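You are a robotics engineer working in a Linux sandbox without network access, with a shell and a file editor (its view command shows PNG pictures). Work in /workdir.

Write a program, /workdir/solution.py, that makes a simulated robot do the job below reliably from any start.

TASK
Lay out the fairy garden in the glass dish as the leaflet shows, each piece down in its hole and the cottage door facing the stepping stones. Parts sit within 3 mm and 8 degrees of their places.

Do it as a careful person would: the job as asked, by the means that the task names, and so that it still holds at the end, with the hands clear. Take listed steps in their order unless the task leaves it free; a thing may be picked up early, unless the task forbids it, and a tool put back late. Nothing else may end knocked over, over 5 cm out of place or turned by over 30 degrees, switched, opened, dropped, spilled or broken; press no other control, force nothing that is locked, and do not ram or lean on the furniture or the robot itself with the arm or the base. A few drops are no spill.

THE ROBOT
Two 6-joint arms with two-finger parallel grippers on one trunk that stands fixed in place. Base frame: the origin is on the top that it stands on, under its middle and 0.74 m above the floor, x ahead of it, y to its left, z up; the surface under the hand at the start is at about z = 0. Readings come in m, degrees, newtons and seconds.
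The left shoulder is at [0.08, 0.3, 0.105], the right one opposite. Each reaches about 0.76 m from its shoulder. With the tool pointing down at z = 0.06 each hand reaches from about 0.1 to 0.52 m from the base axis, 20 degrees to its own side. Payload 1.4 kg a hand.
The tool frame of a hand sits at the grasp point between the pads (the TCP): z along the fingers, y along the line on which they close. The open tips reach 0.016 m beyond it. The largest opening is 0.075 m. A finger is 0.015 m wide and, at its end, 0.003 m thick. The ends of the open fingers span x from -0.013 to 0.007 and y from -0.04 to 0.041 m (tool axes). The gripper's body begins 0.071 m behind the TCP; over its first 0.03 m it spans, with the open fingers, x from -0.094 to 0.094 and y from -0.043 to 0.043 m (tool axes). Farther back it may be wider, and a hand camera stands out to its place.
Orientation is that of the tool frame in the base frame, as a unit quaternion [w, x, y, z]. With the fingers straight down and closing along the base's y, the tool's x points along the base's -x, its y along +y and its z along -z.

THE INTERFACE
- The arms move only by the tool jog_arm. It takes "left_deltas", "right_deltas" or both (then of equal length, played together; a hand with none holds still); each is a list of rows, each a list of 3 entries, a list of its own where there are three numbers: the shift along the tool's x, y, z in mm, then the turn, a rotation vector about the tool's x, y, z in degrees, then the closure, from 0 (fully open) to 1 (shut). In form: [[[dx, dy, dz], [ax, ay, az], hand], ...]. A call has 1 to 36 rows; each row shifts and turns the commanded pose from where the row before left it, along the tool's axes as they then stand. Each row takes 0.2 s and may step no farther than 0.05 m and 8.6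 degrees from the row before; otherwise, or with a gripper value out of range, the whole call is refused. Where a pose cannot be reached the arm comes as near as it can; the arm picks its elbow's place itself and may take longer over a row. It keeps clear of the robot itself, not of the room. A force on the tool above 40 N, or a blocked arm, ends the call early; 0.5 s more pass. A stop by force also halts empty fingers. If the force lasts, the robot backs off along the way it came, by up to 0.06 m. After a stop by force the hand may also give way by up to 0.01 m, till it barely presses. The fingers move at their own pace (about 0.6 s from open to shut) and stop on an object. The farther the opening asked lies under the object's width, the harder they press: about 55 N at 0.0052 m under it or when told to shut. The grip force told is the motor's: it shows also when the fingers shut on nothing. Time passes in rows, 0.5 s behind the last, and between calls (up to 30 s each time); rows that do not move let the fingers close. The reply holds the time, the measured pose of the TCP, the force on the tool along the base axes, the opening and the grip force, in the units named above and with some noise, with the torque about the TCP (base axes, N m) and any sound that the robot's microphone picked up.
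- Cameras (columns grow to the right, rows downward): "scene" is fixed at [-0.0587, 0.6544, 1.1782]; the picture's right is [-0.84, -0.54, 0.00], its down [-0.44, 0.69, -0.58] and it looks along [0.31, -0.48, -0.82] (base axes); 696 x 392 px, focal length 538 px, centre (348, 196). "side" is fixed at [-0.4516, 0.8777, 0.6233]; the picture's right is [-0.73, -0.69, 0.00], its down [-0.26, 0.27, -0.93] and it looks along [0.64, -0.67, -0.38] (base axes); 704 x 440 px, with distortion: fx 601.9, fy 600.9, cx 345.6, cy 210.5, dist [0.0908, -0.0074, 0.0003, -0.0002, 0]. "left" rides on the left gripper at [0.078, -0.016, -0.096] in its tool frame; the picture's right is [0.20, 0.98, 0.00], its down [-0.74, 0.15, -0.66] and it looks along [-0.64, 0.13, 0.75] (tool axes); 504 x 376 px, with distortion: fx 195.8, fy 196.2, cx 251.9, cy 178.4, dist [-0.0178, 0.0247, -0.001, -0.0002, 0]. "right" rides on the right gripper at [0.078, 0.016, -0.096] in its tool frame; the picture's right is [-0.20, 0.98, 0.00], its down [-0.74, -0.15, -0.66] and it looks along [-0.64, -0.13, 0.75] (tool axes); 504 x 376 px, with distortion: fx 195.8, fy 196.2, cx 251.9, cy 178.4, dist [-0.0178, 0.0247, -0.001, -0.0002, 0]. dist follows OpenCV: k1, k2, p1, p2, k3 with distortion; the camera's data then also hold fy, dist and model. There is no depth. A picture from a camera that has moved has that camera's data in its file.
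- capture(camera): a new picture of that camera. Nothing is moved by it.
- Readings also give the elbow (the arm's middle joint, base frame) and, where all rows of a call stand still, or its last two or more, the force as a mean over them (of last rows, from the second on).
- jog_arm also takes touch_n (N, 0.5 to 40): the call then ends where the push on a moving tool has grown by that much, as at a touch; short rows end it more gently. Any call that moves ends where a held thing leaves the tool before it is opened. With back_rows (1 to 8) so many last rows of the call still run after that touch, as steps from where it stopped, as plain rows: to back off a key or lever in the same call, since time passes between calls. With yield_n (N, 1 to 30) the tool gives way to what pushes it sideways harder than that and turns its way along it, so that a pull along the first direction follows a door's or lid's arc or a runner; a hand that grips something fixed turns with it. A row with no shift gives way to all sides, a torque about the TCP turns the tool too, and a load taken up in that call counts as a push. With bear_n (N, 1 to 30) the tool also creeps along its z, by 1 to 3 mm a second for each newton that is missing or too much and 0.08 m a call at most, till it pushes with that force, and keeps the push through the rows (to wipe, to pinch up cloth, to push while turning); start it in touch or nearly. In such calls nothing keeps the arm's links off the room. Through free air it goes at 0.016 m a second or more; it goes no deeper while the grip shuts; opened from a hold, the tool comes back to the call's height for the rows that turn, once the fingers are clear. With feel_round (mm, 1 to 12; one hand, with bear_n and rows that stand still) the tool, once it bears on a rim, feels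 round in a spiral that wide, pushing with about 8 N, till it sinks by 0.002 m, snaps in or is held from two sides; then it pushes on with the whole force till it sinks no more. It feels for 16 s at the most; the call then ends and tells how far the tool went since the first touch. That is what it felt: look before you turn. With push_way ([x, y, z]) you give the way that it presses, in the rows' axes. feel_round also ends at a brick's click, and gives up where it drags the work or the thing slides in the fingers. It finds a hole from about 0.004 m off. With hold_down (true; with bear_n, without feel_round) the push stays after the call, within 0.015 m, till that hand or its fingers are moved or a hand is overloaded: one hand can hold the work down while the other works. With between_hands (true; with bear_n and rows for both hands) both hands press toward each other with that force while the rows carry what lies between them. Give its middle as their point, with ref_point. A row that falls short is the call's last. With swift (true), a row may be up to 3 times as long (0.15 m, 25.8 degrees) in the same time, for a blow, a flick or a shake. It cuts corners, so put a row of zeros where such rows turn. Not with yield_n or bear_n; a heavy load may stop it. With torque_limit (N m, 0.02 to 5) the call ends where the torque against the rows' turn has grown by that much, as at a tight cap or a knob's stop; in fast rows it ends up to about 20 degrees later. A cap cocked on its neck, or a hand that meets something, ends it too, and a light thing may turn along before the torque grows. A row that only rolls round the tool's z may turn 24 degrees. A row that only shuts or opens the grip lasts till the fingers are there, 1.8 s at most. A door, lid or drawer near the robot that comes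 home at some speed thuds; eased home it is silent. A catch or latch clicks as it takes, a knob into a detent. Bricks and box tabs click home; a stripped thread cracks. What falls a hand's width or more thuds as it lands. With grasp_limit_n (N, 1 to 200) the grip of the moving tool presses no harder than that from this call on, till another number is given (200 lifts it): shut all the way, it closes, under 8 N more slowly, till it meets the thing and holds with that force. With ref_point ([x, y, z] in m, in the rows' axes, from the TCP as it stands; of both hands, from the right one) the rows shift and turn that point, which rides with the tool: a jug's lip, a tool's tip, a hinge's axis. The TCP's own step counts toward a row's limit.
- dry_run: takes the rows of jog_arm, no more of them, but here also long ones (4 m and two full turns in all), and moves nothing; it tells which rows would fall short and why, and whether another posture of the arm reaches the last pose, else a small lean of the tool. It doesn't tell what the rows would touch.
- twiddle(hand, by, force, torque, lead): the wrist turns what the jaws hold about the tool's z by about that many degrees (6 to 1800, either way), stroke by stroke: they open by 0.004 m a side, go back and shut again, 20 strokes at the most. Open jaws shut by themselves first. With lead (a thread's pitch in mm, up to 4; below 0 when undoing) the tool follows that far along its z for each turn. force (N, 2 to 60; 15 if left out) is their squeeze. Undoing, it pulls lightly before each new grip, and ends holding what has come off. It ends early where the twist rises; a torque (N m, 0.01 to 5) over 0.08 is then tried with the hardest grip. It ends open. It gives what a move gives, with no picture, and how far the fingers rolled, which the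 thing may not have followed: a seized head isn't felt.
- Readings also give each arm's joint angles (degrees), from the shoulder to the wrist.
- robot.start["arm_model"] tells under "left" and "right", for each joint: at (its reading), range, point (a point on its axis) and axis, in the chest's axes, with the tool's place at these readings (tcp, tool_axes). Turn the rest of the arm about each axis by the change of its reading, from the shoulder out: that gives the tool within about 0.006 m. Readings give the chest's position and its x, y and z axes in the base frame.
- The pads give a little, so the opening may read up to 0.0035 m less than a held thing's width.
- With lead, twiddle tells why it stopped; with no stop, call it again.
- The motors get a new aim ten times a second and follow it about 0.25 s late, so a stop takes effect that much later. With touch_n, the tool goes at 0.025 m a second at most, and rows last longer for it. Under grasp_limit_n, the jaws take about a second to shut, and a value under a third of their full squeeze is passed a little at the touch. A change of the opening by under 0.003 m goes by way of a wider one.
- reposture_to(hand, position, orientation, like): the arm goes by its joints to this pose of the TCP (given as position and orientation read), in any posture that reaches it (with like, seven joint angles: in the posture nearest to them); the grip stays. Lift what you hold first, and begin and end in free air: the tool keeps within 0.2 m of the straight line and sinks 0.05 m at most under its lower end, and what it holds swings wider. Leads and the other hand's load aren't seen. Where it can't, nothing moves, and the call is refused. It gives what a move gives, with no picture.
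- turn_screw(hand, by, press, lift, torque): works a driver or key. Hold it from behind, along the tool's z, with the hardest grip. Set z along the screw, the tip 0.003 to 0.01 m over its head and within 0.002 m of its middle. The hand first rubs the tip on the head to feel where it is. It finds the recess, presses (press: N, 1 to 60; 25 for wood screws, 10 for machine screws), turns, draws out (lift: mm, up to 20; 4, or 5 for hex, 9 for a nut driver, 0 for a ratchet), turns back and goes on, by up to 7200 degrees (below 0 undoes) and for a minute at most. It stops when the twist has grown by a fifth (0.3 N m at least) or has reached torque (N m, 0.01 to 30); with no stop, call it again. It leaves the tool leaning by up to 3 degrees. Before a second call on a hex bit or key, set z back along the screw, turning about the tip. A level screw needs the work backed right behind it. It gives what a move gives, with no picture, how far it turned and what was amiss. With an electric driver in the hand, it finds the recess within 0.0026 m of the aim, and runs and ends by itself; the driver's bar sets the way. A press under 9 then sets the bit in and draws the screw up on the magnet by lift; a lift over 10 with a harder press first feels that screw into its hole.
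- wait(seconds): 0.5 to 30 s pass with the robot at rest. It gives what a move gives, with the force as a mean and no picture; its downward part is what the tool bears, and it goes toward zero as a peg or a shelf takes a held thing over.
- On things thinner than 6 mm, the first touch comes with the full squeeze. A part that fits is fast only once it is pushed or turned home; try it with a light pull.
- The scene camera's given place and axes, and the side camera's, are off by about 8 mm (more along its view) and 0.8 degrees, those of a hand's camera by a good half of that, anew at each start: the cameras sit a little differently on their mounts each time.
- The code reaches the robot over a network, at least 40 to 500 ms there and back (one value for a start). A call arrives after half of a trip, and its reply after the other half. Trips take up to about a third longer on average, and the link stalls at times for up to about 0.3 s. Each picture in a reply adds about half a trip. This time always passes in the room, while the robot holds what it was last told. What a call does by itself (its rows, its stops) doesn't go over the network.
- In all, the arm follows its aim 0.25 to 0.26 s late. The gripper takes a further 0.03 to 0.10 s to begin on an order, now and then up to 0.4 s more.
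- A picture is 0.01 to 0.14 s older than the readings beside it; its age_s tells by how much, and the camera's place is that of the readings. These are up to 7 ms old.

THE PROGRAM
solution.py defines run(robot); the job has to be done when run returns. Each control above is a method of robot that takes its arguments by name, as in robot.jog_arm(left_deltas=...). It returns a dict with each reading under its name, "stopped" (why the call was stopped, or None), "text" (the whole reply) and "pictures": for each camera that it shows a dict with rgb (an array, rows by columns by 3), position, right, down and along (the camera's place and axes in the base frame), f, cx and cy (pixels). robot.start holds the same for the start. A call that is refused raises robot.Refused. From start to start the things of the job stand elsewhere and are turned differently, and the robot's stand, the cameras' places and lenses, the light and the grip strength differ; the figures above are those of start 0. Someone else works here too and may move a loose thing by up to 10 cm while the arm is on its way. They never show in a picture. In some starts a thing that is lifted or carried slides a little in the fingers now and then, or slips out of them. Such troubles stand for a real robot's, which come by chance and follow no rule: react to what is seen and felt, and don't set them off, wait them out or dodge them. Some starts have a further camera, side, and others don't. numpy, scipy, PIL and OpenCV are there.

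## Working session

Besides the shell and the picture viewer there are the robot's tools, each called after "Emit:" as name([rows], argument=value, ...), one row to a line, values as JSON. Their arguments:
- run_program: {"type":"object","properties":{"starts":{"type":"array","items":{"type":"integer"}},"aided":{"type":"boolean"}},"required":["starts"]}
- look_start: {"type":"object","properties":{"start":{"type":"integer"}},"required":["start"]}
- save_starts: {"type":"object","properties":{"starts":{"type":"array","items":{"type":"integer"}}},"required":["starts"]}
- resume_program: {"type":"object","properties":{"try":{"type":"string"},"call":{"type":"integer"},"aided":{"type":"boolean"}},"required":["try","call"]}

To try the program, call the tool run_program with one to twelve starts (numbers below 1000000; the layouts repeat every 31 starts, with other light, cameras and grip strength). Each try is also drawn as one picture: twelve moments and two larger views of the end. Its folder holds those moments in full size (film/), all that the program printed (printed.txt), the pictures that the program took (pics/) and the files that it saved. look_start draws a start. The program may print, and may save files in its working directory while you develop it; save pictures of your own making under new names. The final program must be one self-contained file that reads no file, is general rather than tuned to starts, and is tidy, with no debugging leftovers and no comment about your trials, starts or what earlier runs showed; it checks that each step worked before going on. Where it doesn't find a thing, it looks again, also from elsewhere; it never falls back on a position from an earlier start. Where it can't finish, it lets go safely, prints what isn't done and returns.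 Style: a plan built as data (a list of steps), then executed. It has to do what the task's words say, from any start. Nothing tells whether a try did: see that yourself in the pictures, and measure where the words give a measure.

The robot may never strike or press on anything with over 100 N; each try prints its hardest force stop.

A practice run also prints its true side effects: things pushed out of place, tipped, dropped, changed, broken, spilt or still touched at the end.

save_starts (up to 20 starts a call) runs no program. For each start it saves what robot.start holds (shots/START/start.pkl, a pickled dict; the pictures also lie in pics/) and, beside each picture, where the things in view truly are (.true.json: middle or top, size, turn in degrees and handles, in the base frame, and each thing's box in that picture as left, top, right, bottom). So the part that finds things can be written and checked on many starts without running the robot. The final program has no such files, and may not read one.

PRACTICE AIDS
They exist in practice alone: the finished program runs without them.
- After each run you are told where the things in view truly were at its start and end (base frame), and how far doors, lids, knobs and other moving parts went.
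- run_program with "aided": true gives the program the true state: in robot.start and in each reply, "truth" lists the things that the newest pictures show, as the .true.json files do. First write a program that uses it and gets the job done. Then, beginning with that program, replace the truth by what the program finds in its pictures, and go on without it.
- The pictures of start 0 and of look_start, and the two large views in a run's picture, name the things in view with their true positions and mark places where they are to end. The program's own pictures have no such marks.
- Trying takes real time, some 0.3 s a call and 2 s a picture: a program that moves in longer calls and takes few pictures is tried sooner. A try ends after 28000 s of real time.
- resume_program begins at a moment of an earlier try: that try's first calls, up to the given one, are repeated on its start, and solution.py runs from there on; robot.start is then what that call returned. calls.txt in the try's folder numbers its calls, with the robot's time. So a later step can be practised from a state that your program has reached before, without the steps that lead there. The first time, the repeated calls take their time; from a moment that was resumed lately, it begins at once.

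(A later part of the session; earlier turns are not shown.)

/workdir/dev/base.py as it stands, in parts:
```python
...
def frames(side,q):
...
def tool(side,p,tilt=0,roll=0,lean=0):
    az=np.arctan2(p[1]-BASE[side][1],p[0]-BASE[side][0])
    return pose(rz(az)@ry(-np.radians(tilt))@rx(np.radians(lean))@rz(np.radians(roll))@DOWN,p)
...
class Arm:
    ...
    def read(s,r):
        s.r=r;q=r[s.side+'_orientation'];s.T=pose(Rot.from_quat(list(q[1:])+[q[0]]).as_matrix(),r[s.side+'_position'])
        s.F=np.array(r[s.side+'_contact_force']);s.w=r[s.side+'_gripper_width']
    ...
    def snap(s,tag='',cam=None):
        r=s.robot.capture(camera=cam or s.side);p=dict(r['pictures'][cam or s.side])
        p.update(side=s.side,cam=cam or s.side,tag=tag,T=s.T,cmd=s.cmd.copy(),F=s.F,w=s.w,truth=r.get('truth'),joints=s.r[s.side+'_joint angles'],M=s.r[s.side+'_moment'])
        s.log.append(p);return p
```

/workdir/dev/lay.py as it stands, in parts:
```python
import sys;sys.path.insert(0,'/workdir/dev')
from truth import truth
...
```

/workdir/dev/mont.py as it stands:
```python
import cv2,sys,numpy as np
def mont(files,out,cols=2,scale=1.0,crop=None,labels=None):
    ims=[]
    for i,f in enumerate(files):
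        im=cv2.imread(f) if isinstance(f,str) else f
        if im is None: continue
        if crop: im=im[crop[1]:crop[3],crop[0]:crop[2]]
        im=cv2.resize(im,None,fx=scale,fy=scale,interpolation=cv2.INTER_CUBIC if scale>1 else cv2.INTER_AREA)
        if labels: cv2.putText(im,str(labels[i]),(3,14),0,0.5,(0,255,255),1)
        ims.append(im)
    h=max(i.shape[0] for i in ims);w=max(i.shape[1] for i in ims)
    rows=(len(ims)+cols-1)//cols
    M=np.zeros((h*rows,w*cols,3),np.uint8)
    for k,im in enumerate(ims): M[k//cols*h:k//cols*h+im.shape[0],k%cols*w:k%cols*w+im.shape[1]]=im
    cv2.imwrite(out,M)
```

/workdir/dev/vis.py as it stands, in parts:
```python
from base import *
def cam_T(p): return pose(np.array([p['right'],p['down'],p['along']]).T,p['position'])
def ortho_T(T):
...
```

View /workdir/tmp/a.png

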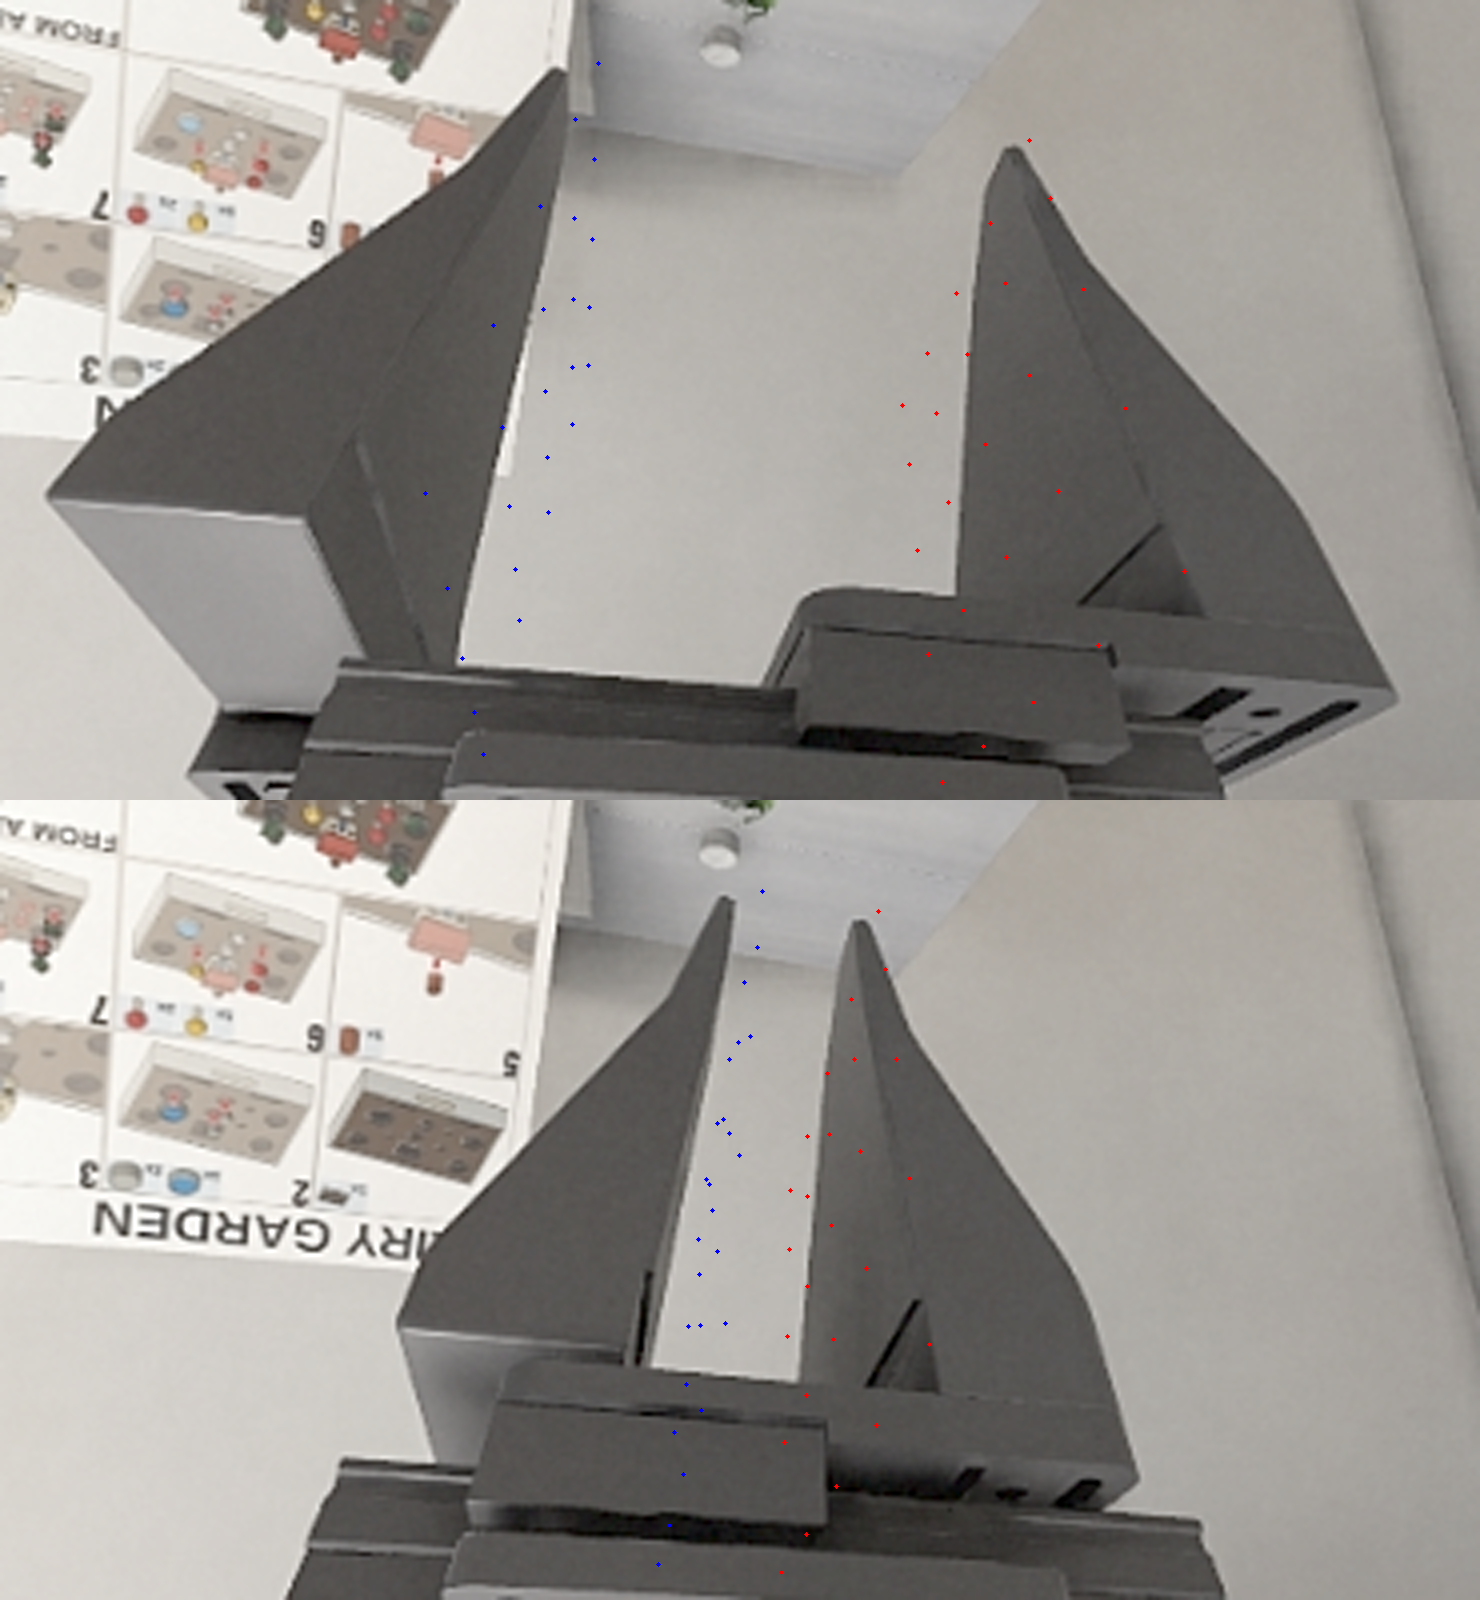

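```bash
mkdir -p /workdir/src; cd /workdir/src; cat > p1_geometry.py <<'E'
"""Lay out the fairy garden in the glass dish, step by step as the leaflet shows.

The hand cameras find every thing by matching a solid model of it. One Kalman filter holds
the places of the things together with the errors of the arms and cameras, so each picture
also calibrates the robot. PLAN, at the end of the file, lists the steps.
"""
import itertools
from collections import namedtuple
from functools import cached_property, lru_cache

import cv2
import numpy as np
from scipy.linalg import block_diag
from scipy.spatial import ConvexHull
from scipy.spatial.transform import Rotation

MM = 0.001
DEG = np.pi / 180
X, Y, Z = range(3)
UP = np.array([0.0, 0.0, 1.0])


# ----------------------------------------------------------------------------- geometry
# Poses are 4x4 matrices; most helpers also take stacks of them. A small change of a pose
# is six numbers: a turn about its own origin, then a shift, both in its parent's axes.

def shift(offset):
    offset = np.asarray(offset, float)
    pose = np.zeros(offset.shape[:-1] + (4, 4)) + np.eye(4)
    pose[..., :3, 3] = offset
    return pose


def turn(axis, angle):
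    angle = np.asarray(angle, float)
    i, j = (axis + 1) % 3, (axis + 2) % 3
    pose = np.zeros(angle.shape + (4, 4)) + np.eye(4)
    pose[..., i, i] = pose[..., j, j] = np.cos(angle)
    pose[..., j, i] = np.sin(angle)
    pose[..., i, j] = -pose[..., j, i]
    return pose


def origin(pose):
    return pose[..., :3, 3]


def raised(pose, height):
    return shift(np.multiply.outer(height, UP)) @ pose


def inverse(pose):
    result = np.zeros_like(pose)
    result[..., :3, :3] = np.swapaxes(pose[..., :3, :3], -1, -2)
    result[..., :3, 3] = -np.einsum("...ji,...j->...i", pose[..., :3, :3], origin(pose))
    result[..., 3, 3] = 1
    return result


def apply(pose, points):
    """Points (n x 3) of a pose's frame, in its parent's frame."""
    return points @ np.swapaxes(pose[..., :3, :3], -1, -2) + origin(pose)[..., None, :]


def nudged(pose, step):
    step = np.asarray(step, float)
    result = shift(origin(pose) + step[..., 3:])
    result[..., :3, :3] = Rotation.from_rotvec(step[..., :3]).as_matrix() @ pose[..., :3, :3]
    return result


def change(start, end):
    """The step that nudges one pose into another."""
    rotation = Rotation.from_matrix(end[..., :3, :3] @ np.swapaxes(start[..., :3, :3], -1, -2))
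    return np.concatenate([rotation.as_rotvec(), origin(end) - origin(start)], -1)


def adjoint(pose):
    rotation = pose[:3, :3]
    x, y, z = origin(pose)
    result = np.zeros((6, 6))
    result[:3, :3] = result[3:, 3:] = rotation
    result[3:, :3] = np.array([[0, -z, y], [z, 0, -x], [-y, x, 0]]) @ rotation
    return result


def length(vector):
    return np.sqrt(np.square(vector).sum(-1))


def unit(vector):
    return vector / np.maximum(length(vector), 1e-12)[..., None]


def spread(tilt, yaw, across, height):
    """Standard deviations of a pose, from degrees and millimetres."""
    return np.array([tilt * DEG, tilt * DEG, yaw * DEG, across * MM, across * MM, height * MM])


def grid(*axes):
    """Every combination of the given values, one to a row."""
    return np.stack(np.meshgrid(*axes, indexing="ij"), -1).reshape(-1, len(axes)).astype(float)


# --------------------------------------------------------------------------- kinematics

SHOULDER = {"left": np.array([0.06, 0.3, 0.105]), "right": np.array([0.06, -0.3, 0.105])}
JOINT_AXES = (Z, Y, Y, Y, X, Z)
JOINT_STEPS = shift([(0, 0, 0), (0.02, 0, 0), (0, 0, 0.264), (-0.06, 0, 0.245), (0, 0, 0.074), (0, 0, 0)])
WRIST_TO_TOOL = np.array([0.044, 0, 0.1663])
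JOINT_LOW = np.array([-148, -88, 2, -88, -88, -118]) * DEG
JOINT_HIGH = np.array([148, 118, 175, 88, 88, 118]) * DEG
LINK_MASSES = np.array([0, 1.3, 1.0, 0.45, 0.4, 0.7])
LINK_CENTRES = shift([(0, 0, 0), (0, 0, 0.13), (-0.05, 0, 0.12), (-0.04, 0, 0.06), (0, 0, 0.01), (0.015, 0, 0.08)])


def link_poses(joints):
    """Poses of the six links and of the tool, from the shoulder."""
    poses, pose = [], np.eye(4)
    for k, axis in enumerate(JOINT_AXES):
        pose = pose @ JOINT_STEPS[k] @ turn(axis, joints[..., k])
        poses.append(pose)
    return poses + [pose @ shift(WRIST_TO_TOOL)]


def joint_angles(tool):
    """Joint angles for a tool pose given from the shoulder; NaN where it is too far."""
    wrist = origin(tool) - tool[..., :3, :3] @ WRIST_TO_TOOL
    swing = np.arctan2(wrist[..., Y], wrist[..., X])
    local = turn(Z, -swing) @ tool
    lean = -np.arcsin(np.clip(local[..., Y, Z], -1, 1))
    pitch = np.arctan2(local[..., X, Z], local[..., Z, Z]) % (2 * np.pi)
    rest = turn(X, -lean) @ turn(Y, -pitch) @ local
    roll = np.arctan2(rest[..., Y, X], rest[..., X, X])
    out = length(wrist[..., :2]) - 0.02 - 0.074 * np.sin(pitch)
    up = wrist[..., Z] - 0.074 * np.cos(pitch)
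    upper, fore = 0.264, np.hypot(0.245, 0.06)
    cosine = (out ** 2 + up ** 2 - upper ** 2 - fore ** 2) / (2 * upper * fore)
    bend = np.arccos(np.where(abs(cosine) <= 1, cosine, np.nan))
    lift = np.arctan2(out, up) - np.arctan2(fore * np.sin(bend), upper + fore * np.cos(bend))
    elbow = bend + np.arctan2(0.06, 0.245)
    return np.stack([swing, lift, elbow, pitch - lift - elbow, lean, roll], -1)


def gravity_torques(joints):
    links = link_poses(joints)
    torques, mass, moment = [], 0.0, 0.0
    for k in reversed(range(6)):
        mass += LINK_MASSES[k]
        moment = moment + LINK_MASSES[k] * origin(links[k] @ LINK_CENTRES[k])
        lever, axis = moment - mass * origin(links[k]), links[k][..., :3, JOINT_AXES[k]]
        torques.append(9.8 * (lever[..., X] * axis[..., Y] - lever[..., Y] * axis[..., X]))
    return np.stack(torques[::-1], -1)


def joint_room(joints):
    """How far the tightest joint is from its limit; negative where out of reach."""
    return np.nan_to_num(np.minimum(joints - JOINT_LOW, JOINT_HIGH - joints).min(-1), nan=-1.0)
E
cat > p2_shapes.py <<'E'
# ------------------------------------------------------------------------------- shapes
# Sizes are in millimetres. A model's origin is the middle of its foot.

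# Paint: trapezoids of hue (degrees), saturation and brightness (the table's is 1).
ANY = (-999, -998, 998, 999)
PAINTS = {
    "red": ((-22, -12, 10, 15), (0.4, 0.55, 2, 3), (0.1, 0.2, 8, 9)),
    "terracotta": ((7, 12, 23, 28), (0.42, 0.55, 2, 3), (0.2, 0.35, 8, 9)),
    "yellow": ((35, 40, 60, 68), (0.4, 0.55, 2, 3), (0.45, 0.65, 8, 9)),
    "green": ((52, 62, 130, 150), (0.2, 0.35, 2, 3), (0.04, 0.1, 8, 9)),
    "blue": ((180, 192, 232, 245), (0.18, 0.35, 2, 3), (0.12, 0.25, 8, 9)),
    "wood": ((22, 27, 42, 50), (0.2, 0.32, 0.7, 0.8), (0.45, 0.7, 8, 9)),
    "soil": ((5, 13, 34, 42), (0.15, 0.25, 0.52, 0.62), (0.2, 0.32, 0.95, 1.15)),
    "cream": ((25, 35, 62, 75), (0.06, 0.13, 0.38, 0.48), (0.4, 0.6, 8, 9)),
    "dark": (ANY, (-2, -1, 0.4, 0.55), (-2, -1, 0.42, 0.6)),
    "pale": (ANY, (-2, -1, 0.22, 0.35), (0.35, 0.6, 8, 9)),
    "paper": (ANY, (-2, -1, 0.18, 0.26), (1.1, 1.25, 8, 9)),
}
PAINT_INDEX = {name: k for k, name in enumerate(PAINTS)}

# Samples along edges and over faces. An edge with a `side` of 1 is dark on its left.
Edges = namedtuple("Edges", "point along face other_face sharp side trust")
Spots = namedtuple("Spots", "point face area paint")


def ring(radius, z, x=0.0, y=0.0, count=32):
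    angle = np.arange(count) * 2 * np.pi / count
    return np.c_[x + radius * np.cos(angle), y + radius * np.sin(angle), np.full(count, z)]


def rectangle(half_x, half_y, z, x=0.0, y=0.0):
    return np.array([(x + i * half_x, y + j * half_y, z) for i, j in ((1, 1), (-1, 1), (-1, -1), (1, -1))])


def turned(*profile):
    """A body of revolution through (radius, height) pairs."""
    return np.vstack([ring(radius, z, count=32 if len(profile) < 4 else 20) for radius, z in profile])


def box(half_x, half_y, bottom, top, x=0.0, y=0.0):
    return np.vstack([rectangle(half_x, half_y, z, x, y) for z in (bottom, top)])


def joined(parts):
    return type(parts[0])(*map(np.concatenate, zip(*parts)))


def subset(samples, keep):
    return type(samples)(*(field[keep] for field in samples))


def sample_edge(start, end, face, other_face, step, side, trust):
    count = int(np.ceil(length(end - start) / step))
    points = start + np.outer((np.arange(count) + 0.5) / count, end - start)
    sharp = face is other_face or face @ other_face < 0.8
    fields = ((end - start) / count, face, other_face, sharp, side, trust)
    return Edges(points, *(np.repeat([field], count, 0) for field in fields))


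def sample_faces(triangles, faces, step, paint):
    areas = length(np.cross(triangles[:, 1] - triangles[:, 0], triangles[:, 2] - triangles[:, 0])) / 2
    count = int(np.clip(areas.sum() / (2 * step) ** 2, 8, 120))
    random = np.random.default_rng(0)
    which = np.searchsorted(np.cumsum(areas), (np.arange(count) + 0.5) / count * areas.sum())
    points = np.einsum("nk,nkd->nd", random.dirichlet((2, 2, 2), count), triangles[which])
    return Spots(points, faces[which], np.full(count, areas.sum() / count), np.full(count, PAINT_INDEX[paint]))


class Solid:
    """A convex body. `trust` says how well its edges show in pictures."""

    def __init__(self, points, paint=None, trust=1.0):
        self.hull = ConvexHull(np.asarray(points, float) * MM)
        self.corners = self.hull.points[self.hull.vertices]
        self.planes = np.unique(self.hull.equations.round(7), axis=0)
        self.centre = (self.corners.min(0) + self.corners.max(0)) / 2
        self.radius = length(self.corners - self.centre).max()
        self.paint, self.trust = paint, trust

    def edges(self, step):
        faces = self.hull.equations[:, :3]
        for i, (corners, neighbours) in enumerate(zip(self.hull.simplices, self.hull.neighbors)):
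            for k, j in enumerate(neighbours):
                if j > i and faces[i] @ faces[j] < 0.9999:
                    start, end = self.hull.points[np.delete(corners, k)]
                    yield sample_edge(start, end, faces[i], faces[j], step, 0, self.trust)

    def spots(self, step):
        return sample_faces(self.hull.points[self.hull.simplices], self.hull.equations[:, :3], step, self.paint)

    def hides(self, eye, points):
        """Which of the points lie behind or inside the body, as seen from the eye."""
        normals, offsets = self.planes[:, :3], self.planes[:, 3] + 0.15 * MM
        at_eye = normals @ eye + offsets
        rate = (points - eye) @ normals.T
        crossing = -at_eye / np.where(abs(rate) < 1e-12, 1e-12, rate)
        enters = np.where(rate < 0, crossing, 0).max(1)
        leaves = np.where(rate >= 0, crossing, 1).min(1)
        return enters < np.minimum(leaves, 1)


class Patch:
    """A flat mark or a hole's mouth; its corners run anticlockwise as seen from outside."""

    def __init__(self, points, paint=None, trust=1.0, darker=True):
        self.corners = np.asarray(points, float) * MM
        self.face = unit(np.cross(self.corners[1] - self.corners[0], self.corners[2] - self.corners[1]))
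        self.paint, self.trust, self.darker = paint, trust, darker

    def edges(self, step):
        for start, end in zip(self.corners, np.roll(self.corners, -1, 0)):
            yield sample_edge(start, end, self.face, self.face, step, int(self.darker), self.trust)

    def spots(self, step):
        fan = np.stack([self.corners, np.roll(self.corners, -1, 0), 0 * self.corners + self.corners.mean(0)], 1)
        return sample_faces(fan, np.tile(self.face, (len(fan), 1)), step, self.paint)


class Shape:
    """What a thing looks like and what room it takes."""

    def __init__(self, *parts, step=2.5):
        self.solids = [part for part in parts if isinstance(part, Solid)]
        self.edges = joined([edge for part in parts if part.trust for edge in part.edges(step * MM)])
        self.spots = joined([part.spots(step * MM) for part in parts if part.paint])
        corners = np.vstack([solid.corners for solid in self.solids])
        self.corners = corners[ConvexHull(corners).vertices]
        self.centre = (corners.min(0) + corners.max(0)) / 2
        self.radius = length(corners - self.centre).max()
E
cat > p3_vision.py <<'E'
# ----------------------------------------------------------------------------- pictures

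DIRECTIONS = 8
Outline = namedtuple("Outline", "point pixel normal weight side")
Patches = namedtuple("Patches", "point weight paint")
Fit = namedtuple("Fit", "score pose information pull shown")


class Picture:
    """One picture, with the means to compare a posed shape with it."""

    def __init__(self, data, camera, joints=None, fingers=None):
        self.rgb = np.ascontiguousarray(data["rgb"], np.uint8)
        self.size = np.array(self.rgb.shape[1::-1])
        self.focal = np.array([data["f"], data.get("fy", data["f"])])
        self.middle = np.array([data["cx"], data["cy"]])
        self.distortion = np.array(data.get("dist", np.zeros(5)), float)
        self.camera, self.joints, self.fingers = camera, joints, fingers
        self.refresh()

    def refresh(self):
        """Take the camera's pose from the newest calibration."""
        self.blockers = []
        if self.joints is not None:
            self.camera.parent.assume(self.joints)
            self.blockers = [(self.fingers, self.camera.parent.pose)]
        self.pose = self.camera.pose
        self.eye = origin(self.pose)

    def project(self, points):
        local = (points - self.eye) @ self.pose[:3, :3]
        depth = np.maximum(local[..., Z], 1e-4)
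        x, y = np.clip(local[..., X] / depth, -2, 2), np.clip(local[..., Y] / depth, -2, 2)
        k1, k2, p1, p2, k3 = self.distortion
        r = x * x + y * y
        gain = 1 + r * (k1 + r * (k2 + r * k3))
        bent = [x * gain + 2 * p1 * x * y + p2 * (r + 2 * x * x), y * gain + p1 * (r + 2 * y * y) + 2 * p2 * x * y]
        return self.middle + self.focal * np.stack(bent, -1)

    def point_at(self, pixel, height):
        """Where a pixel's ray comes down to that height, or None."""
        matrix = np.array([[self.focal[0], 0, self.middle[0]], [0, self.focal[1], self.middle[1]], [0, 0, 1]])
        flat = cv2.undistortPoints(np.array([[pixel]], float), matrix, self.distortion).ravel()
        ray = self.pose[:3, :3] @ np.r_[flat, 1]
        return self.eye + ray * (height - self.eye[Z]) / ray[Z] if ray[Z] < -0.05 else None

    def scale(self, point):
        """Pixels to a metre at a point."""
        return self.focal[0] / length(point - self.eye)

    def sees(self, points, blockers=()):
        pixels = self.project(points)
        seen = ((pixels > 3) & (pixels < self.size - 4)).all(-1)
        for shape, pose in [*self.blockers, *blockers]:
            if not seen.any():
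                break
            local = apply(inverse(pose), np.vstack([self.eye, points]))
            eye, local = local[0], local[1:]
            rays = unit(local - eye)
            for solid in shape.solids:
                towards = solid.centre - eye
                near = seen & (towards @ towards - (rays @ towards) ** 2 < solid.radius ** 2)
                if near.any():
                    seen[near] = ~solid.hides(eye, local[near])
        return seen

    @staticmethod
    def sample(image, pixels):
        pixels = pixels.astype(np.float32)
        if pixels.ndim == 2:
            return cv2.remap(image, pixels[None], None, cv2.INTER_LINEAR)[0]
        return cv2.remap(image, pixels, None, cv2.INTER_LINEAR)

    @cached_property
    def white(self):
        """The colour of the grey table in this picture."""
        table = grid(np.arange(0, 0.6, 0.01), np.arange(-0.7, 0.8, 0.01), [0])
        table = table[self.sees(table)]
        sources = [self.sample(self.rgb, self.project(table))] if len(table) else []
        for colours in sources + [self.rgb[::4, ::4].reshape(-1, 3)]:
            high, low = colours.max(1).astype(float), colours.min(1)
            grey = colours[(high > 80) & (low > 0.76 * high) & (high < 250)]
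            if len(grey) > 150:
                blueness = grey[:, 2] / grey[:, 0]
                return np.median(grey[blueness >= np.median(blueness)], 0).astype(np.float32)
        return np.full(3, 150, np.float32)

    @cached_property
    def paints(self):
        """For each paint, how well each pixel agrees with it (0 to 100)."""
        hue, saturation, value = cv2.split(cv2.cvtColor(self.rgb / self.white, cv2.COLOR_RGB2HSV))
        hue[hue > 300] -= 360
        maps = []
        for bands in PAINTS.values():
            agreement = np.float32(1)
            for channel, (a, b, c, d) in zip((hue, saturation, value), bands):
                agreement = np.minimum(agreement, np.minimum((channel - a) / (b - a), (d - channel) / (d - c)))
            maps.append((100 * np.maximum(agreement, 0)).astype(np.uint8))
        return np.array(maps)

    def paint(self, name):
        return self.paints[PAINT_INDEX[name]]

    @cached_property
    def gradients(self):
        smooth = cv2.GaussianBlur(self.rgb.astype(np.float32), (0, 0), 0.6)
        return [cv2.Scharr(smooth, cv2.CV_32F, *order, scale=1 / 32) for order in ((1, 0), (0, 1))]

    @cached_property
    def responses(self):
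        """Maps (-100 to 100) of edges in each direction, followed by those of the paints."""
        gx, gy = (cv2.GaussianBlur(gradient, (0, 0), 0.7) for gradient in self.gradients)
        xx, yy, xy = (np.einsum("ijk,ijk->ij", a, b) for a, b in ((gx, gx), (gy, gy), (gx, gy)))
        gain = 100 / (xx + yy + 30)
        angles = np.arange(DIRECTIONS, dtype=np.float32) * 2 * np.pi / DIRECTIONS
        maps = [((xx - yy) * np.cos(angle) + 2 * xy * np.sin(angle)) * gain for angle in angles]
        maps = np.concatenate([np.array(maps, np.int8), self.paints.astype(np.int8)])
        maps[:, [0, -1]] = maps[:, :, [0, -1]] = 0
        return maps

    def outline(self, shape, pose, blockers):
        """The edges of a shape that show, and their share of those that face the camera."""
        edges = shape.edges
        view = apply(inverse(pose), self.eye[None]) - edges.point
        first, second = (view * edges.face).sum(1) > 0, (view * edges.other_face).sum(1) > 0
        edges = subset(edges, np.where(edges.sharp, first | second, first ^ second))
        points = apply(pose, edges.point)
        pixels = self.project(points)
        along = (self.project(points + 0.1 * edges.along @ pose[:3, :3].T) - pixels) * 10
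        outline = Outline(points, pixels, unit(along[:, ::-1] * (-1, 1)), length(along) * edges.trust, edges.side)
        seen = self.sees(points, [(shape, pose), *blockers])
        return subset(outline, seen), edges.trust[seen].sum() / max(edges.trust.sum(), 1e-9)

    def patches(self, shape, pose, blockers):
        """The painted spots of a shape that show; small marks count for more than their area."""
        spots = shape.spots
        area = spots.area * (unit(apply(inverse(pose), self.eye[None]) - spots.point) * spots.face).sum(1)
        patches = subset(Patches(apply(pose, spots.point), area, spots.paint), area > 0.2 * spots.area)
        patches = subset(patches, self.sees(patches.point, [(shape, pose), *blockers]))
        weight = patches.weight / np.sqrt(np.bincount(patches.paint, patches.weight)[patches.paint])
        return patches._replace(weight=weight / max(weight.sum(), 1e-9))

    def lookup(self, channels, pixels):
        columns = np.clip(pixels[..., 0], 0, self.size[0] - 1)
        rows = np.clip(pixels[..., 1], 0, self.size[1] - 1)
        return self.responses.ravel().take((channels * self.size[1] + rows) * self.size[0] + columns)

    def nearest_edges(self, outline, reach):
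        """How far along each normal the picture's edge lies, and how clear it is (0 to 1)."""
        steps = np.arange(-reach - 0.5, reach + 0.51, 0.5)
        probes = outline.pixel[:, None] + steps[:, None] * outline.normal[:, None]
        gx, gy = (cv2.remap(image, probes.astype(np.float32), None, cv2.INTER_CUBIC) for image in self.gradients)
        across = gx * outline.normal[:, None, :1] + gy * outline.normal[:, None, 1:]
        strength = length(across) * (across.sum(-1) * outline.side[:, None] >= 0)
        clarity = (strength ** 2 / ((gx * gx + gy * gy).sum(-1) + 12)) ** 2
        before, here, after = strength[:, :-2], strength[:, 1:-1], strength[:, 2:]
        clarity = clarity[:, 1:-1] * ((here >= before) & (here > after))
        best = (clarity * np.sqrt(here) / (1 + 2 * (steps[1:-1] / reach) ** 2)).argmax(1)
        before, here, after, clarity = (v[np.arange(len(best)), best] for v in (before, here, after, clarity))
        between = np.clip(0.25 * (before - after) / np.minimum(before - 2 * here + after, -1e-6), -0.5, 0.5)
        return steps[best + 1] + between, clarity

    def scan(self, shape, pose, doubt, blockers):
        """Coarse search round a pose, as wide as its covariance: (merit, pose) pairs, best first."""
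        outline, patches = self.outline(shape, pose, blockers)[0], self.patches(shape, pose, blockers)
        if len(outline.point) < 6 or len(patches.point) < 2:
            return []
        outline = subset(outline, np.searchsorted(np.cumsum(outline.weight), np.arange(0.5, 70) / 70 * outline.weight.sum()))
        patches = subset(patches, np.searchsorted(np.cumsum(patches.weight), np.arange(0.5, 35) / 35))
        direction = np.arctan2(outline.normal[:, 1], outline.normal[:, 0]) * DIRECTIONS / np.pi
        channels = np.r_[direction.round().astype(int) % DIRECTIONS, patches.paint + DIRECTIONS].astype(np.int32)
        points = apply(inverse(pose), np.vstack([outline.point, patches.point]))
        values, vectors = np.linalg.eigh(doubt)
        root = vectors * np.sqrt(np.maximum(values, 0))

        # Split the doubt into what slides the shape across the picture and what deforms it.
        pixels = self.project(apply(pose, points))
        motion = (self.project(apply(nudged(pose, 0.01 * root.T), points)) - pixels) / 0.01
        slide = motion.mean(1)
        unslide = np.linalg.solve(slide.T @ slide + 0.3 * np.eye(2), slide.T)
        draws = np.random.default_rng(0).normal(size=(60, 6))
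        draws -= draws @ slide @ unslide
        deformation = np.sqrt(np.square(np.tensordot(draws, motion, 1)).sum(-1).mean())
        draws = np.vstack([np.zeros(6), draws[:int(8 * deformation ** 2)]])
        reach = np.minimum(3 * length(slide.T) + 1, 70)
        stride = 1 if reach.max() < 7 else 2 if reach.max() < 30 else 3
        slides = grid(*(np.arange(-(r // stride), r // stride + 1) * stride for r in reach)).astype(np.int32)
        cost = np.square(slides @ unslide).sum(1)
        slides, cost = slides[cost < 12], cost[cost < 12]
        found = []
        for draw, pixels in zip(draws, self.project(apply(nudged(pose, draws @ root.T), points))):
            merit = self.lookup(channels, pixels.round().astype(np.int32) + slides[:, None]).mean(1) / 100 - 0.004 * cost
            best = merit.argmax()
            found.append((merit[best], root @ (draw + slides[best] @ unslide)))
        found.sort(key=lambda pair: -pair[0])
        return [(merit, nudged(pose, step)) for merit, step in found[:3]]

    def refine(self, shape, start, pose, doubt, blockers, reaches=(4, 3, 2, 2, 1.5)):
        """Pull a shape from `start` onto the picture's edges, with (pose, doubt) as the prior."""
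        step = change(pose, start)
        for reach in reaches:
            current = nudged(pose, step)
            outline, shown = self.outline(shape, current, blockers)
            if len(outline.point) < 6:
                return None
            offset, clarity = self.nearest_edges(outline, reach)
            moved = self.project(outline.point + 1e-5 * np.eye(3)[:, None]) - outline.pixel
            slope = (moved * outline.normal).sum(-1).T / 1e-5
            jacobian = np.c_[np.cross(outline.point - origin(current), slope), slope]
            target = offset + jacobian @ step
            for _ in range(3):
                weight = 2 * outline.weight * clarity / (1 + (offset / (0.3 * reach)) ** 2) ** 1.5
                information, pull = (jacobian.T * weight) @ jacobian, (jacobian.T * weight) @ target
                step = doubt @ np.linalg.solve(np.eye(6) + information @ doubt, pull)
                offset = target - jacobian @ step
        current = nudged(pose, step)
        edges = np.average(clarity * np.exp(-0.5 * (offset / 0.7) ** 2), weights=outline.weight + 1e-9)
        return Fit(edges * self.painted(shape, current, blockers), current, information, pull, shown)

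    def painted(self, shape, pose, blockers):
        """How well the picture's colours agree with those of a posed shape (0 to 1)."""
        patches = self.patches(shape, pose, blockers)
        pixels = self.project(patches.point).round().astype(int)
        return self.lookup(patches.paint + DIRECTIONS, pixels) @ patches.weight / 100

    def match(self, shape, pose, doubt, blockers=()):
        """The best fit of a shape near a pose, or None if it is out of sight."""
        fits = [self.refine(shape, start, pose, doubt, blockers) for _, start in self.scan(shape, pose, doubt, blockers)]
        return max(filter(None, fits), key=lambda fit: fit.score, default=None)
E
cat > p4_belief.py <<'E'
# ---------------------------------------------------------------------------- estimation

class Belief:
    """An extended Kalman filter over the errors of all frames."""

    def __init__(self):
        self.frames = []
        self.covariance = np.zeros((0, 0))

    def add(self, frame, deviations):
        self.frames.append(frame)
        self.covariance = block_diag(self.covariance, np.diag(np.square(deviations)))
        return slice(len(self.covariance) - len(deviations), len(self.covariance))

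    def relation(self, frame, reference=None):
        """How a frame's pose, seen from a reference, depends on the errors, and its covariance."""
        jacobian = frame.jacobian() - (reference.jacobian() if reference else 0)
        jacobian = adjoint(shift(-origin(frame.pose))) @ jacobian
        return jacobian, jacobian @ self.covariance @ jacobian.T

    def correct(self, jacobian, information, pull):
        """Take in a measurement of jacobian @ errors, given in information form."""
        cross = self.covariance @ jacobian.T
        gain = cross @ np.linalg.inv(np.eye(len(pull)) + information @ jacobian @ cross)
        self.covariance -= gain @ information @ cross.T
        self.covariance = (self.covariance + self.covariance.T) / 2
        errors = gain @ pull
        for frame in self.frames:
            frame.absorb(errors[frame.slots])


class Frame:
    """An uncertain pose within a parent frame, or on the table if it has none."""

    def __init__(self, belief, parent, local, deviations):
        self.belief, self.parent, self.local = belief, parent, local
        self.prior = deviations
        self.slots = belief.add(self, deviations)

    @property
    def pose(self):
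        return self.parent.pose @ self.local if self.parent else self.local

    def absorb(self, step):
        self.local = nudged(self.local, step)

    def twists(self):
        place = shift(origin(self.local))
        return adjoint(self.parent.pose @ place if self.parent else place)

    def jacobian(self):
        jacobian = self.parent.jacobian() if self.parent else np.zeros((6, len(self.belief.covariance)))
        jacobian[:, self.slots] = self.twists()
        return jacobian

    def loosen(self, deviations, keep=1.0):
        """Add doubt; with keep=0, forget all that was known of this frame's errors."""
        covariance = self.belief.covariance
        covariance[self.slots] *= keep
        covariance[:, self.slots] *= keep
        covariance[self.slots, self.slots] += np.diag(np.square(deviations))

    def attach(self, parent):
        """Let the frame ride on another parent from now on, where it is."""
        pose, jacobian = self.pose, self.jacobian()
        self.parent, self.local = parent, inverse(parent.pose) @ pose if parent else pose
        mapping = np.eye(len(self.belief.covariance))
        mapping[self.slots] = np.linalg.solve(self.twists(), jacobian - (parent.jacobian() if parent else 0))
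        self.belief.covariance = mapping @ self.belief.covariance @ mapping.T


class Linkage(Frame):
    """An arm's joints, whose errors are an offset and a sag under weight for each."""

    def __init__(self, belief, base):
        self.errors, self.joints = np.zeros(12), np.zeros(6)
        offsets, sags = (0.7, 0.8, 0.8, 2.5, 2.5, 2.5), (0, 0.2, 0.25, 0.4, 0.4, 0.4)
        super().__init__(belief, base, np.eye(4), np.r_[offsets, sags] * DEG)

    def bias(self, joints):
        return self.errors[:6] + self.errors[6:] * gravity_torques(joints)

    def assume(self, joints):
        self.joints, self.torques = joints, gravity_torques(joints)
        self.absorb(0)

    def absorb(self, step):
        self.errors += step
        *self.links, self.local = link_poses(self.joints + self.errors[:6] + self.errors[6:] * self.torques)

    def twists(self):
        base = self.parent.pose
        axes = np.array([adjoint(base @ link)[:, axis] for link, axis in zip(self.links, JOINT_AXES)]).T
        return np.c_[axes, axes * self.torques]


class Tool(Frame):
    """Where a hand truly is. Its own error is the play that the arm's model leaves over."""

    PLAY = spread(0.15, 0.15, 0.55, 0.5)

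    def __init__(self, belief, side):
        self.base = Frame(belief, None, shift(SHOULDER[side]), spread(0.8, 0.5, 7, 7))
        super().__init__(belief, Linkage(belief, self.base), np.eye(4), self.PLAY)
        self.parent.assume(np.zeros(6))

    def assume(self, joints):
        """Set the joint readings. The farther they moved, the less is known of the play."""
        moved = abs(joints - self.parent.joints).max()
        if moved > 0:
            keep = 0.8 * np.exp(-moved / (25 * DEG))
            self.local = nudged(np.eye(4), keep * change(np.eye(4), self.local))
            self.loosen(self.PLAY * np.sqrt(1 - keep ** 2), keep)
            self.parent.assume(joints)

    def pose_at(self, joints):
        return self.base.pose @ link_poses(joints + self.parent.bias(joints))[-1] @ self.local

    def joints_for(self, pose):
        """The joint readings at which the hand truly has this pose."""
        true = joint_angles(inverse(self.base.pose) @ pose @ inverse(self.local))
        return true - self.parent.bias(true - self.parent.errors[:6])
E
cat > ../dev/core.py <<'E'
import sys,pickle,time;sys.path.insert(0,'/workdir/dev')
for f in('p1_geometry','p2_shapes','p3_vision','p4_belief'): exec(compile(open(f'/workdir/src/{f}.py').read(),f'/workdir/src/{f}.py','exec'))
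from mont import mont
np.set_printoptions(precision=2,suppress=True,linewidth=170)
def camT(p):
    u,_,v=np.linalg.svd(np.array([p['right'],p['down'],p['along']]).T);T=shift(p['position']);T[:3,:3]=u@v;return T
def mount(h):
    R=np.array([[0.2022,-0.73864,-0.64306],[0.97934,0.15254,0.13272],[0,-0.65661,0.75423]]);T=shift([.0781,-.016,-.0967]);u,_,v=np.linalg.svd(R);T[:3,:3]=u@v
    return T if h=='left' else np.diag([1,-1,1,1.])@T@np.diag([-1,1,1,1.])
def overlay(pic,items,h=45,k=4,centre=None,text=''):
    c=pic.project(apply(items[0][1],items[0][0].centre[None]) if centre is None else centre[None])[0].round()
    im=cv2.resize(cv2.getRectSubPix(pic.rgb,(2*h+1,2*h+1),tuple(c))[...,::-1],None,fx=k,fy=k,interpolation=cv2.INTER_CUBIC)
    for it in items:
        for u in pic.outline(it[0],it[1],it[2] if len(it)>2 else [])[0].pixel:
            v=((u-c+h+.5)*k).astype(int)
            if (v>=0).all() and (v<len(im)).all(): im[v[1],v[0]]=(255,255,0);im[v[1]-1,v[0]]=(255,0,255)
    if pic.joints is not None: im=im[::-1,::-1].copy()
    cv2.putText(im,text,(3,12),0,.42,(0,255,255),1);return im
E
cat > ../dev/fing.py <<'E'
from core import *
from scipy.optimize import least_squares
def lines(v,w):
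    xa,t0,xb,xc,xd,t1,zd,xe,t2,yb,yc=v
    P=np.array([(xc,yc,-50),(xb,yb,16),(xa,yb,16),(xa,t0,16),(xd,t1,zd),(xe,t2,-42)])+[0,w*500,0]
    A=np.vstack([P[:-1],P[:-1]*[1,-1,1]])*MM;B=np.vstack([P[1:],P[1:]*[1,-1,1]])*MM;n=[24,2,1,10,16]*2
    p=np.vstack([a+np.outer((np.arange(k)+1)/(k+1),b-a) for a,b,k in zip(A,B,n)]);t=np.vstack([np.tile(b-a,(k,1)) for a,b,k in zip(A,B,n)])
    return p,t
def shape(v,w):
    xa,t0,xb,xc,xd,t1,zd,xe,t2,yb,yc=v;bk=lambda z:xb+(xc-xb)*(16-z)/66
    lv=lambda x,t,z:[(x,0,z),(x,t,z),(bk(z),0,z),(bk(z),t,z)]
    S=[np.array(lv(xa,t0,16)+lv(xd,t1,zd)),np.array(lv(xd,t1,zd)+lv(xe,t2,-42))]
    return Shape(*[Solid((s+[0,w*500,0])*[1,m,1],'dark') for s in S for m in(1,-1)])
v=np.array([7,2,0,-55,6,4.5,-8,5,19,0,0.]);G=[];B=Belief()
for s in(2,33,16):
    L=[p for p in pickle.load(open(f'/workdir/runs/004_start{s}/log.pkl','rb')) if p['tag']=='jaw' and p['w']>.01]
    for h in('left','right'): G.append((h,[(p,p['w']) for p in L if p['side']==h][::-1]))
for s in range(3,40):
    d=pickle.load(open(f'/workdir/shots/{s}/start.pkl','rb'))
    for h in('left','right'): G.append((h,[(d['pictures'][h],.075)]))
D=[];sh=shape(v,.075)
for h,L in G:
    cam=Frame(Belief(),None,mount(h),spread(.45,.45,3.5,3.5));tool=Frame(cam.belief,None,np.eye(4),np.zeros(6));pics=[(Picture(p,cam),w) for p,w in L];p=pics[0][0];p.white=np.full(3,170,np.float32)
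    A,S=cam.belief.relation(tool,cam);f=p.match(sh,tool.pose,S);cam.belief.correct(A,f.information,f.pull);del p.responses,p.paints
    D.append([h,change(mount(h),cam.local),pics,f.score])
print(np.array([d[3] for d in D]))
sg=spread(.45,.45,3.5,3.5)
for reach in(3,2,1.5,1.5):
    M=[]
    for h,x,pics,_ in D:
        m=[]
        for p,w in pics:
            p.camera.local=nudged(mount(h),x);p.refresh();P,t=lines(v,w);u=p.project(P);n=unit((p.project(P+.01*t)-u)[:,::-1]*(-1,1))
            o,c=p.nearest_edges(Outline(P,u,n,0,np.zeros(len(P))),reach);m.append((p,w,u+n*o[:,None],n,c))
        M.append(m)
    def res(v,h,x,m):
        o=[]
        for p,w,e,n,c in m:
            p.camera.local=nudged(mount(h),x);p.refresh();o.append(((p.project(lines(v,w)[0])-e)*n).sum(1)*c/.3)
        return np.concatenate(o)
    for it in range(3):
        N=len(v)+6*len(D);H=np.zeros((N,N));b=np.zeros(N);R=[]
        for k,(d,m) in enumerate(zip(D,M)):
            r=res(v,d[0],d[1],m);J=np.array([(res(v+e*1e-3,d[0],d[1],m)-r)/1e-3 for e in np.eye(len(v))]+[(res(v,d[0],d[1]+e*sg*1e-3,m)-r)/1e-3 for e in np.eye(6)]).T
            w=1/(1+(r/reach*1.5)**2);i=np.r_[np.arange(len(v)),len(v)+6*k+np.arange(6)];H[np.ix_(i,i)]+=(J.T*w)@J+np.diag([1e-4]*len(v)+[1]*6);b[i]-=(J.T*w)@r+np.r_[0*v,d[1]/sg];R.append(r)
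        s=np.linalg.solve(H,b);v+=s[:len(v)]
        for k,d in enumerate(D): d[1]=d[1]+s[len(v)+6*k:][:6]*sg
    print(v,np.median(abs(np.concatenate(R)))*.3)
print(np.sqrt(np.diag(np.linalg.inv(H)))[:len(v)])
for h in('left','right'):
    X_=np.array([d[1] for d in D if d[0]==h])/spread(1,1,1,1);print(h,X_.mean(0),X_.std(0))
print(np.array([d[1] for d in D[:6]])/spread(1,1,1,1))
E
cd ../dev; time python fing.py
```

```text
[0.29 0.28 0.28 0.28 0.3  0.28 0.26 0.28 0.27 0.27 0.26 0.3  0.26 0.29 0.27 0.28 0.26 0.22 0.26 0.26 0.28 0.29 0.28 0.3  0.26 0.29 0.26 0.28 0.26 0.28 0.29 0.3  0.3
 0.29 0.26 0.23 0.27 0.23 0.29 0.27 0.27 0.31 0.28 0.3  0.27 0.29 0.25 0.25 0.28 0.3  0.27 0.26 0.23 0.3  0.25 0.29 0.23 0.31 0.3  0.23 0.29 0.29 0.31 0.27 0.27 0.26
 0.29 0.29 0.26 0.31 0.24 0.28 0.28 0.29 0.29 0.29 0.29 0.29 0.29 0.29]
[  5.97   1.83  -5.46 -63.25   5.2    6.54  -8.4    5.41  19.99  -0.31   2.34] 0.14252631757353879
[  5.47   2.69  -7.18 -66.42   5.35   7.45 -10.13   5.54  20.49  -0.25   3.21] 0.07838830003934741
[  5.55   2.67  -7.42 -66.21   5.37   7.51 -10.5    5.54  20.48  -0.23   3.25] 0.06090988382195076
[  5.55   2.67  -7.46 -66.2    5.37   7.51 -10.52   5.55  20.48  -0.22   3.26] 0.060471099252466284
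[0.41 0.03 0.41 0.44 0.4  0.03 0.11 0.4  0.09 0.03 0.04]
left [-0.08  0.03 -0.   -0.85 -0.03  0.7 ] [0.35 0.29 0.26 3.59 3.47 4.08]
right [-0.18  0.04 -0.2   0.85  0.84  0.1 ] [0.23 0.26 0.26 3.55 2.97 4.51]
[[ 0.34  0.29 -0.13 -1.52 -4.48 -3.89]
 [-0.05  0.01 -0.05  1.4  -1.22 -1.54]
 [-0.07 -0.07  0.2  -0.44  3.7   1.63]
 [-0.29 -0.14  0.    0.92  5.54 -2.98]
 [ 0.01 -0.    0.01  1.94  0.92 -5.17]
 [-0.13  0.2  -0.27  2.94 -2.53  2.52]]
real	0m14.350s
user	0m12.887s
sys	0m1.269s
```

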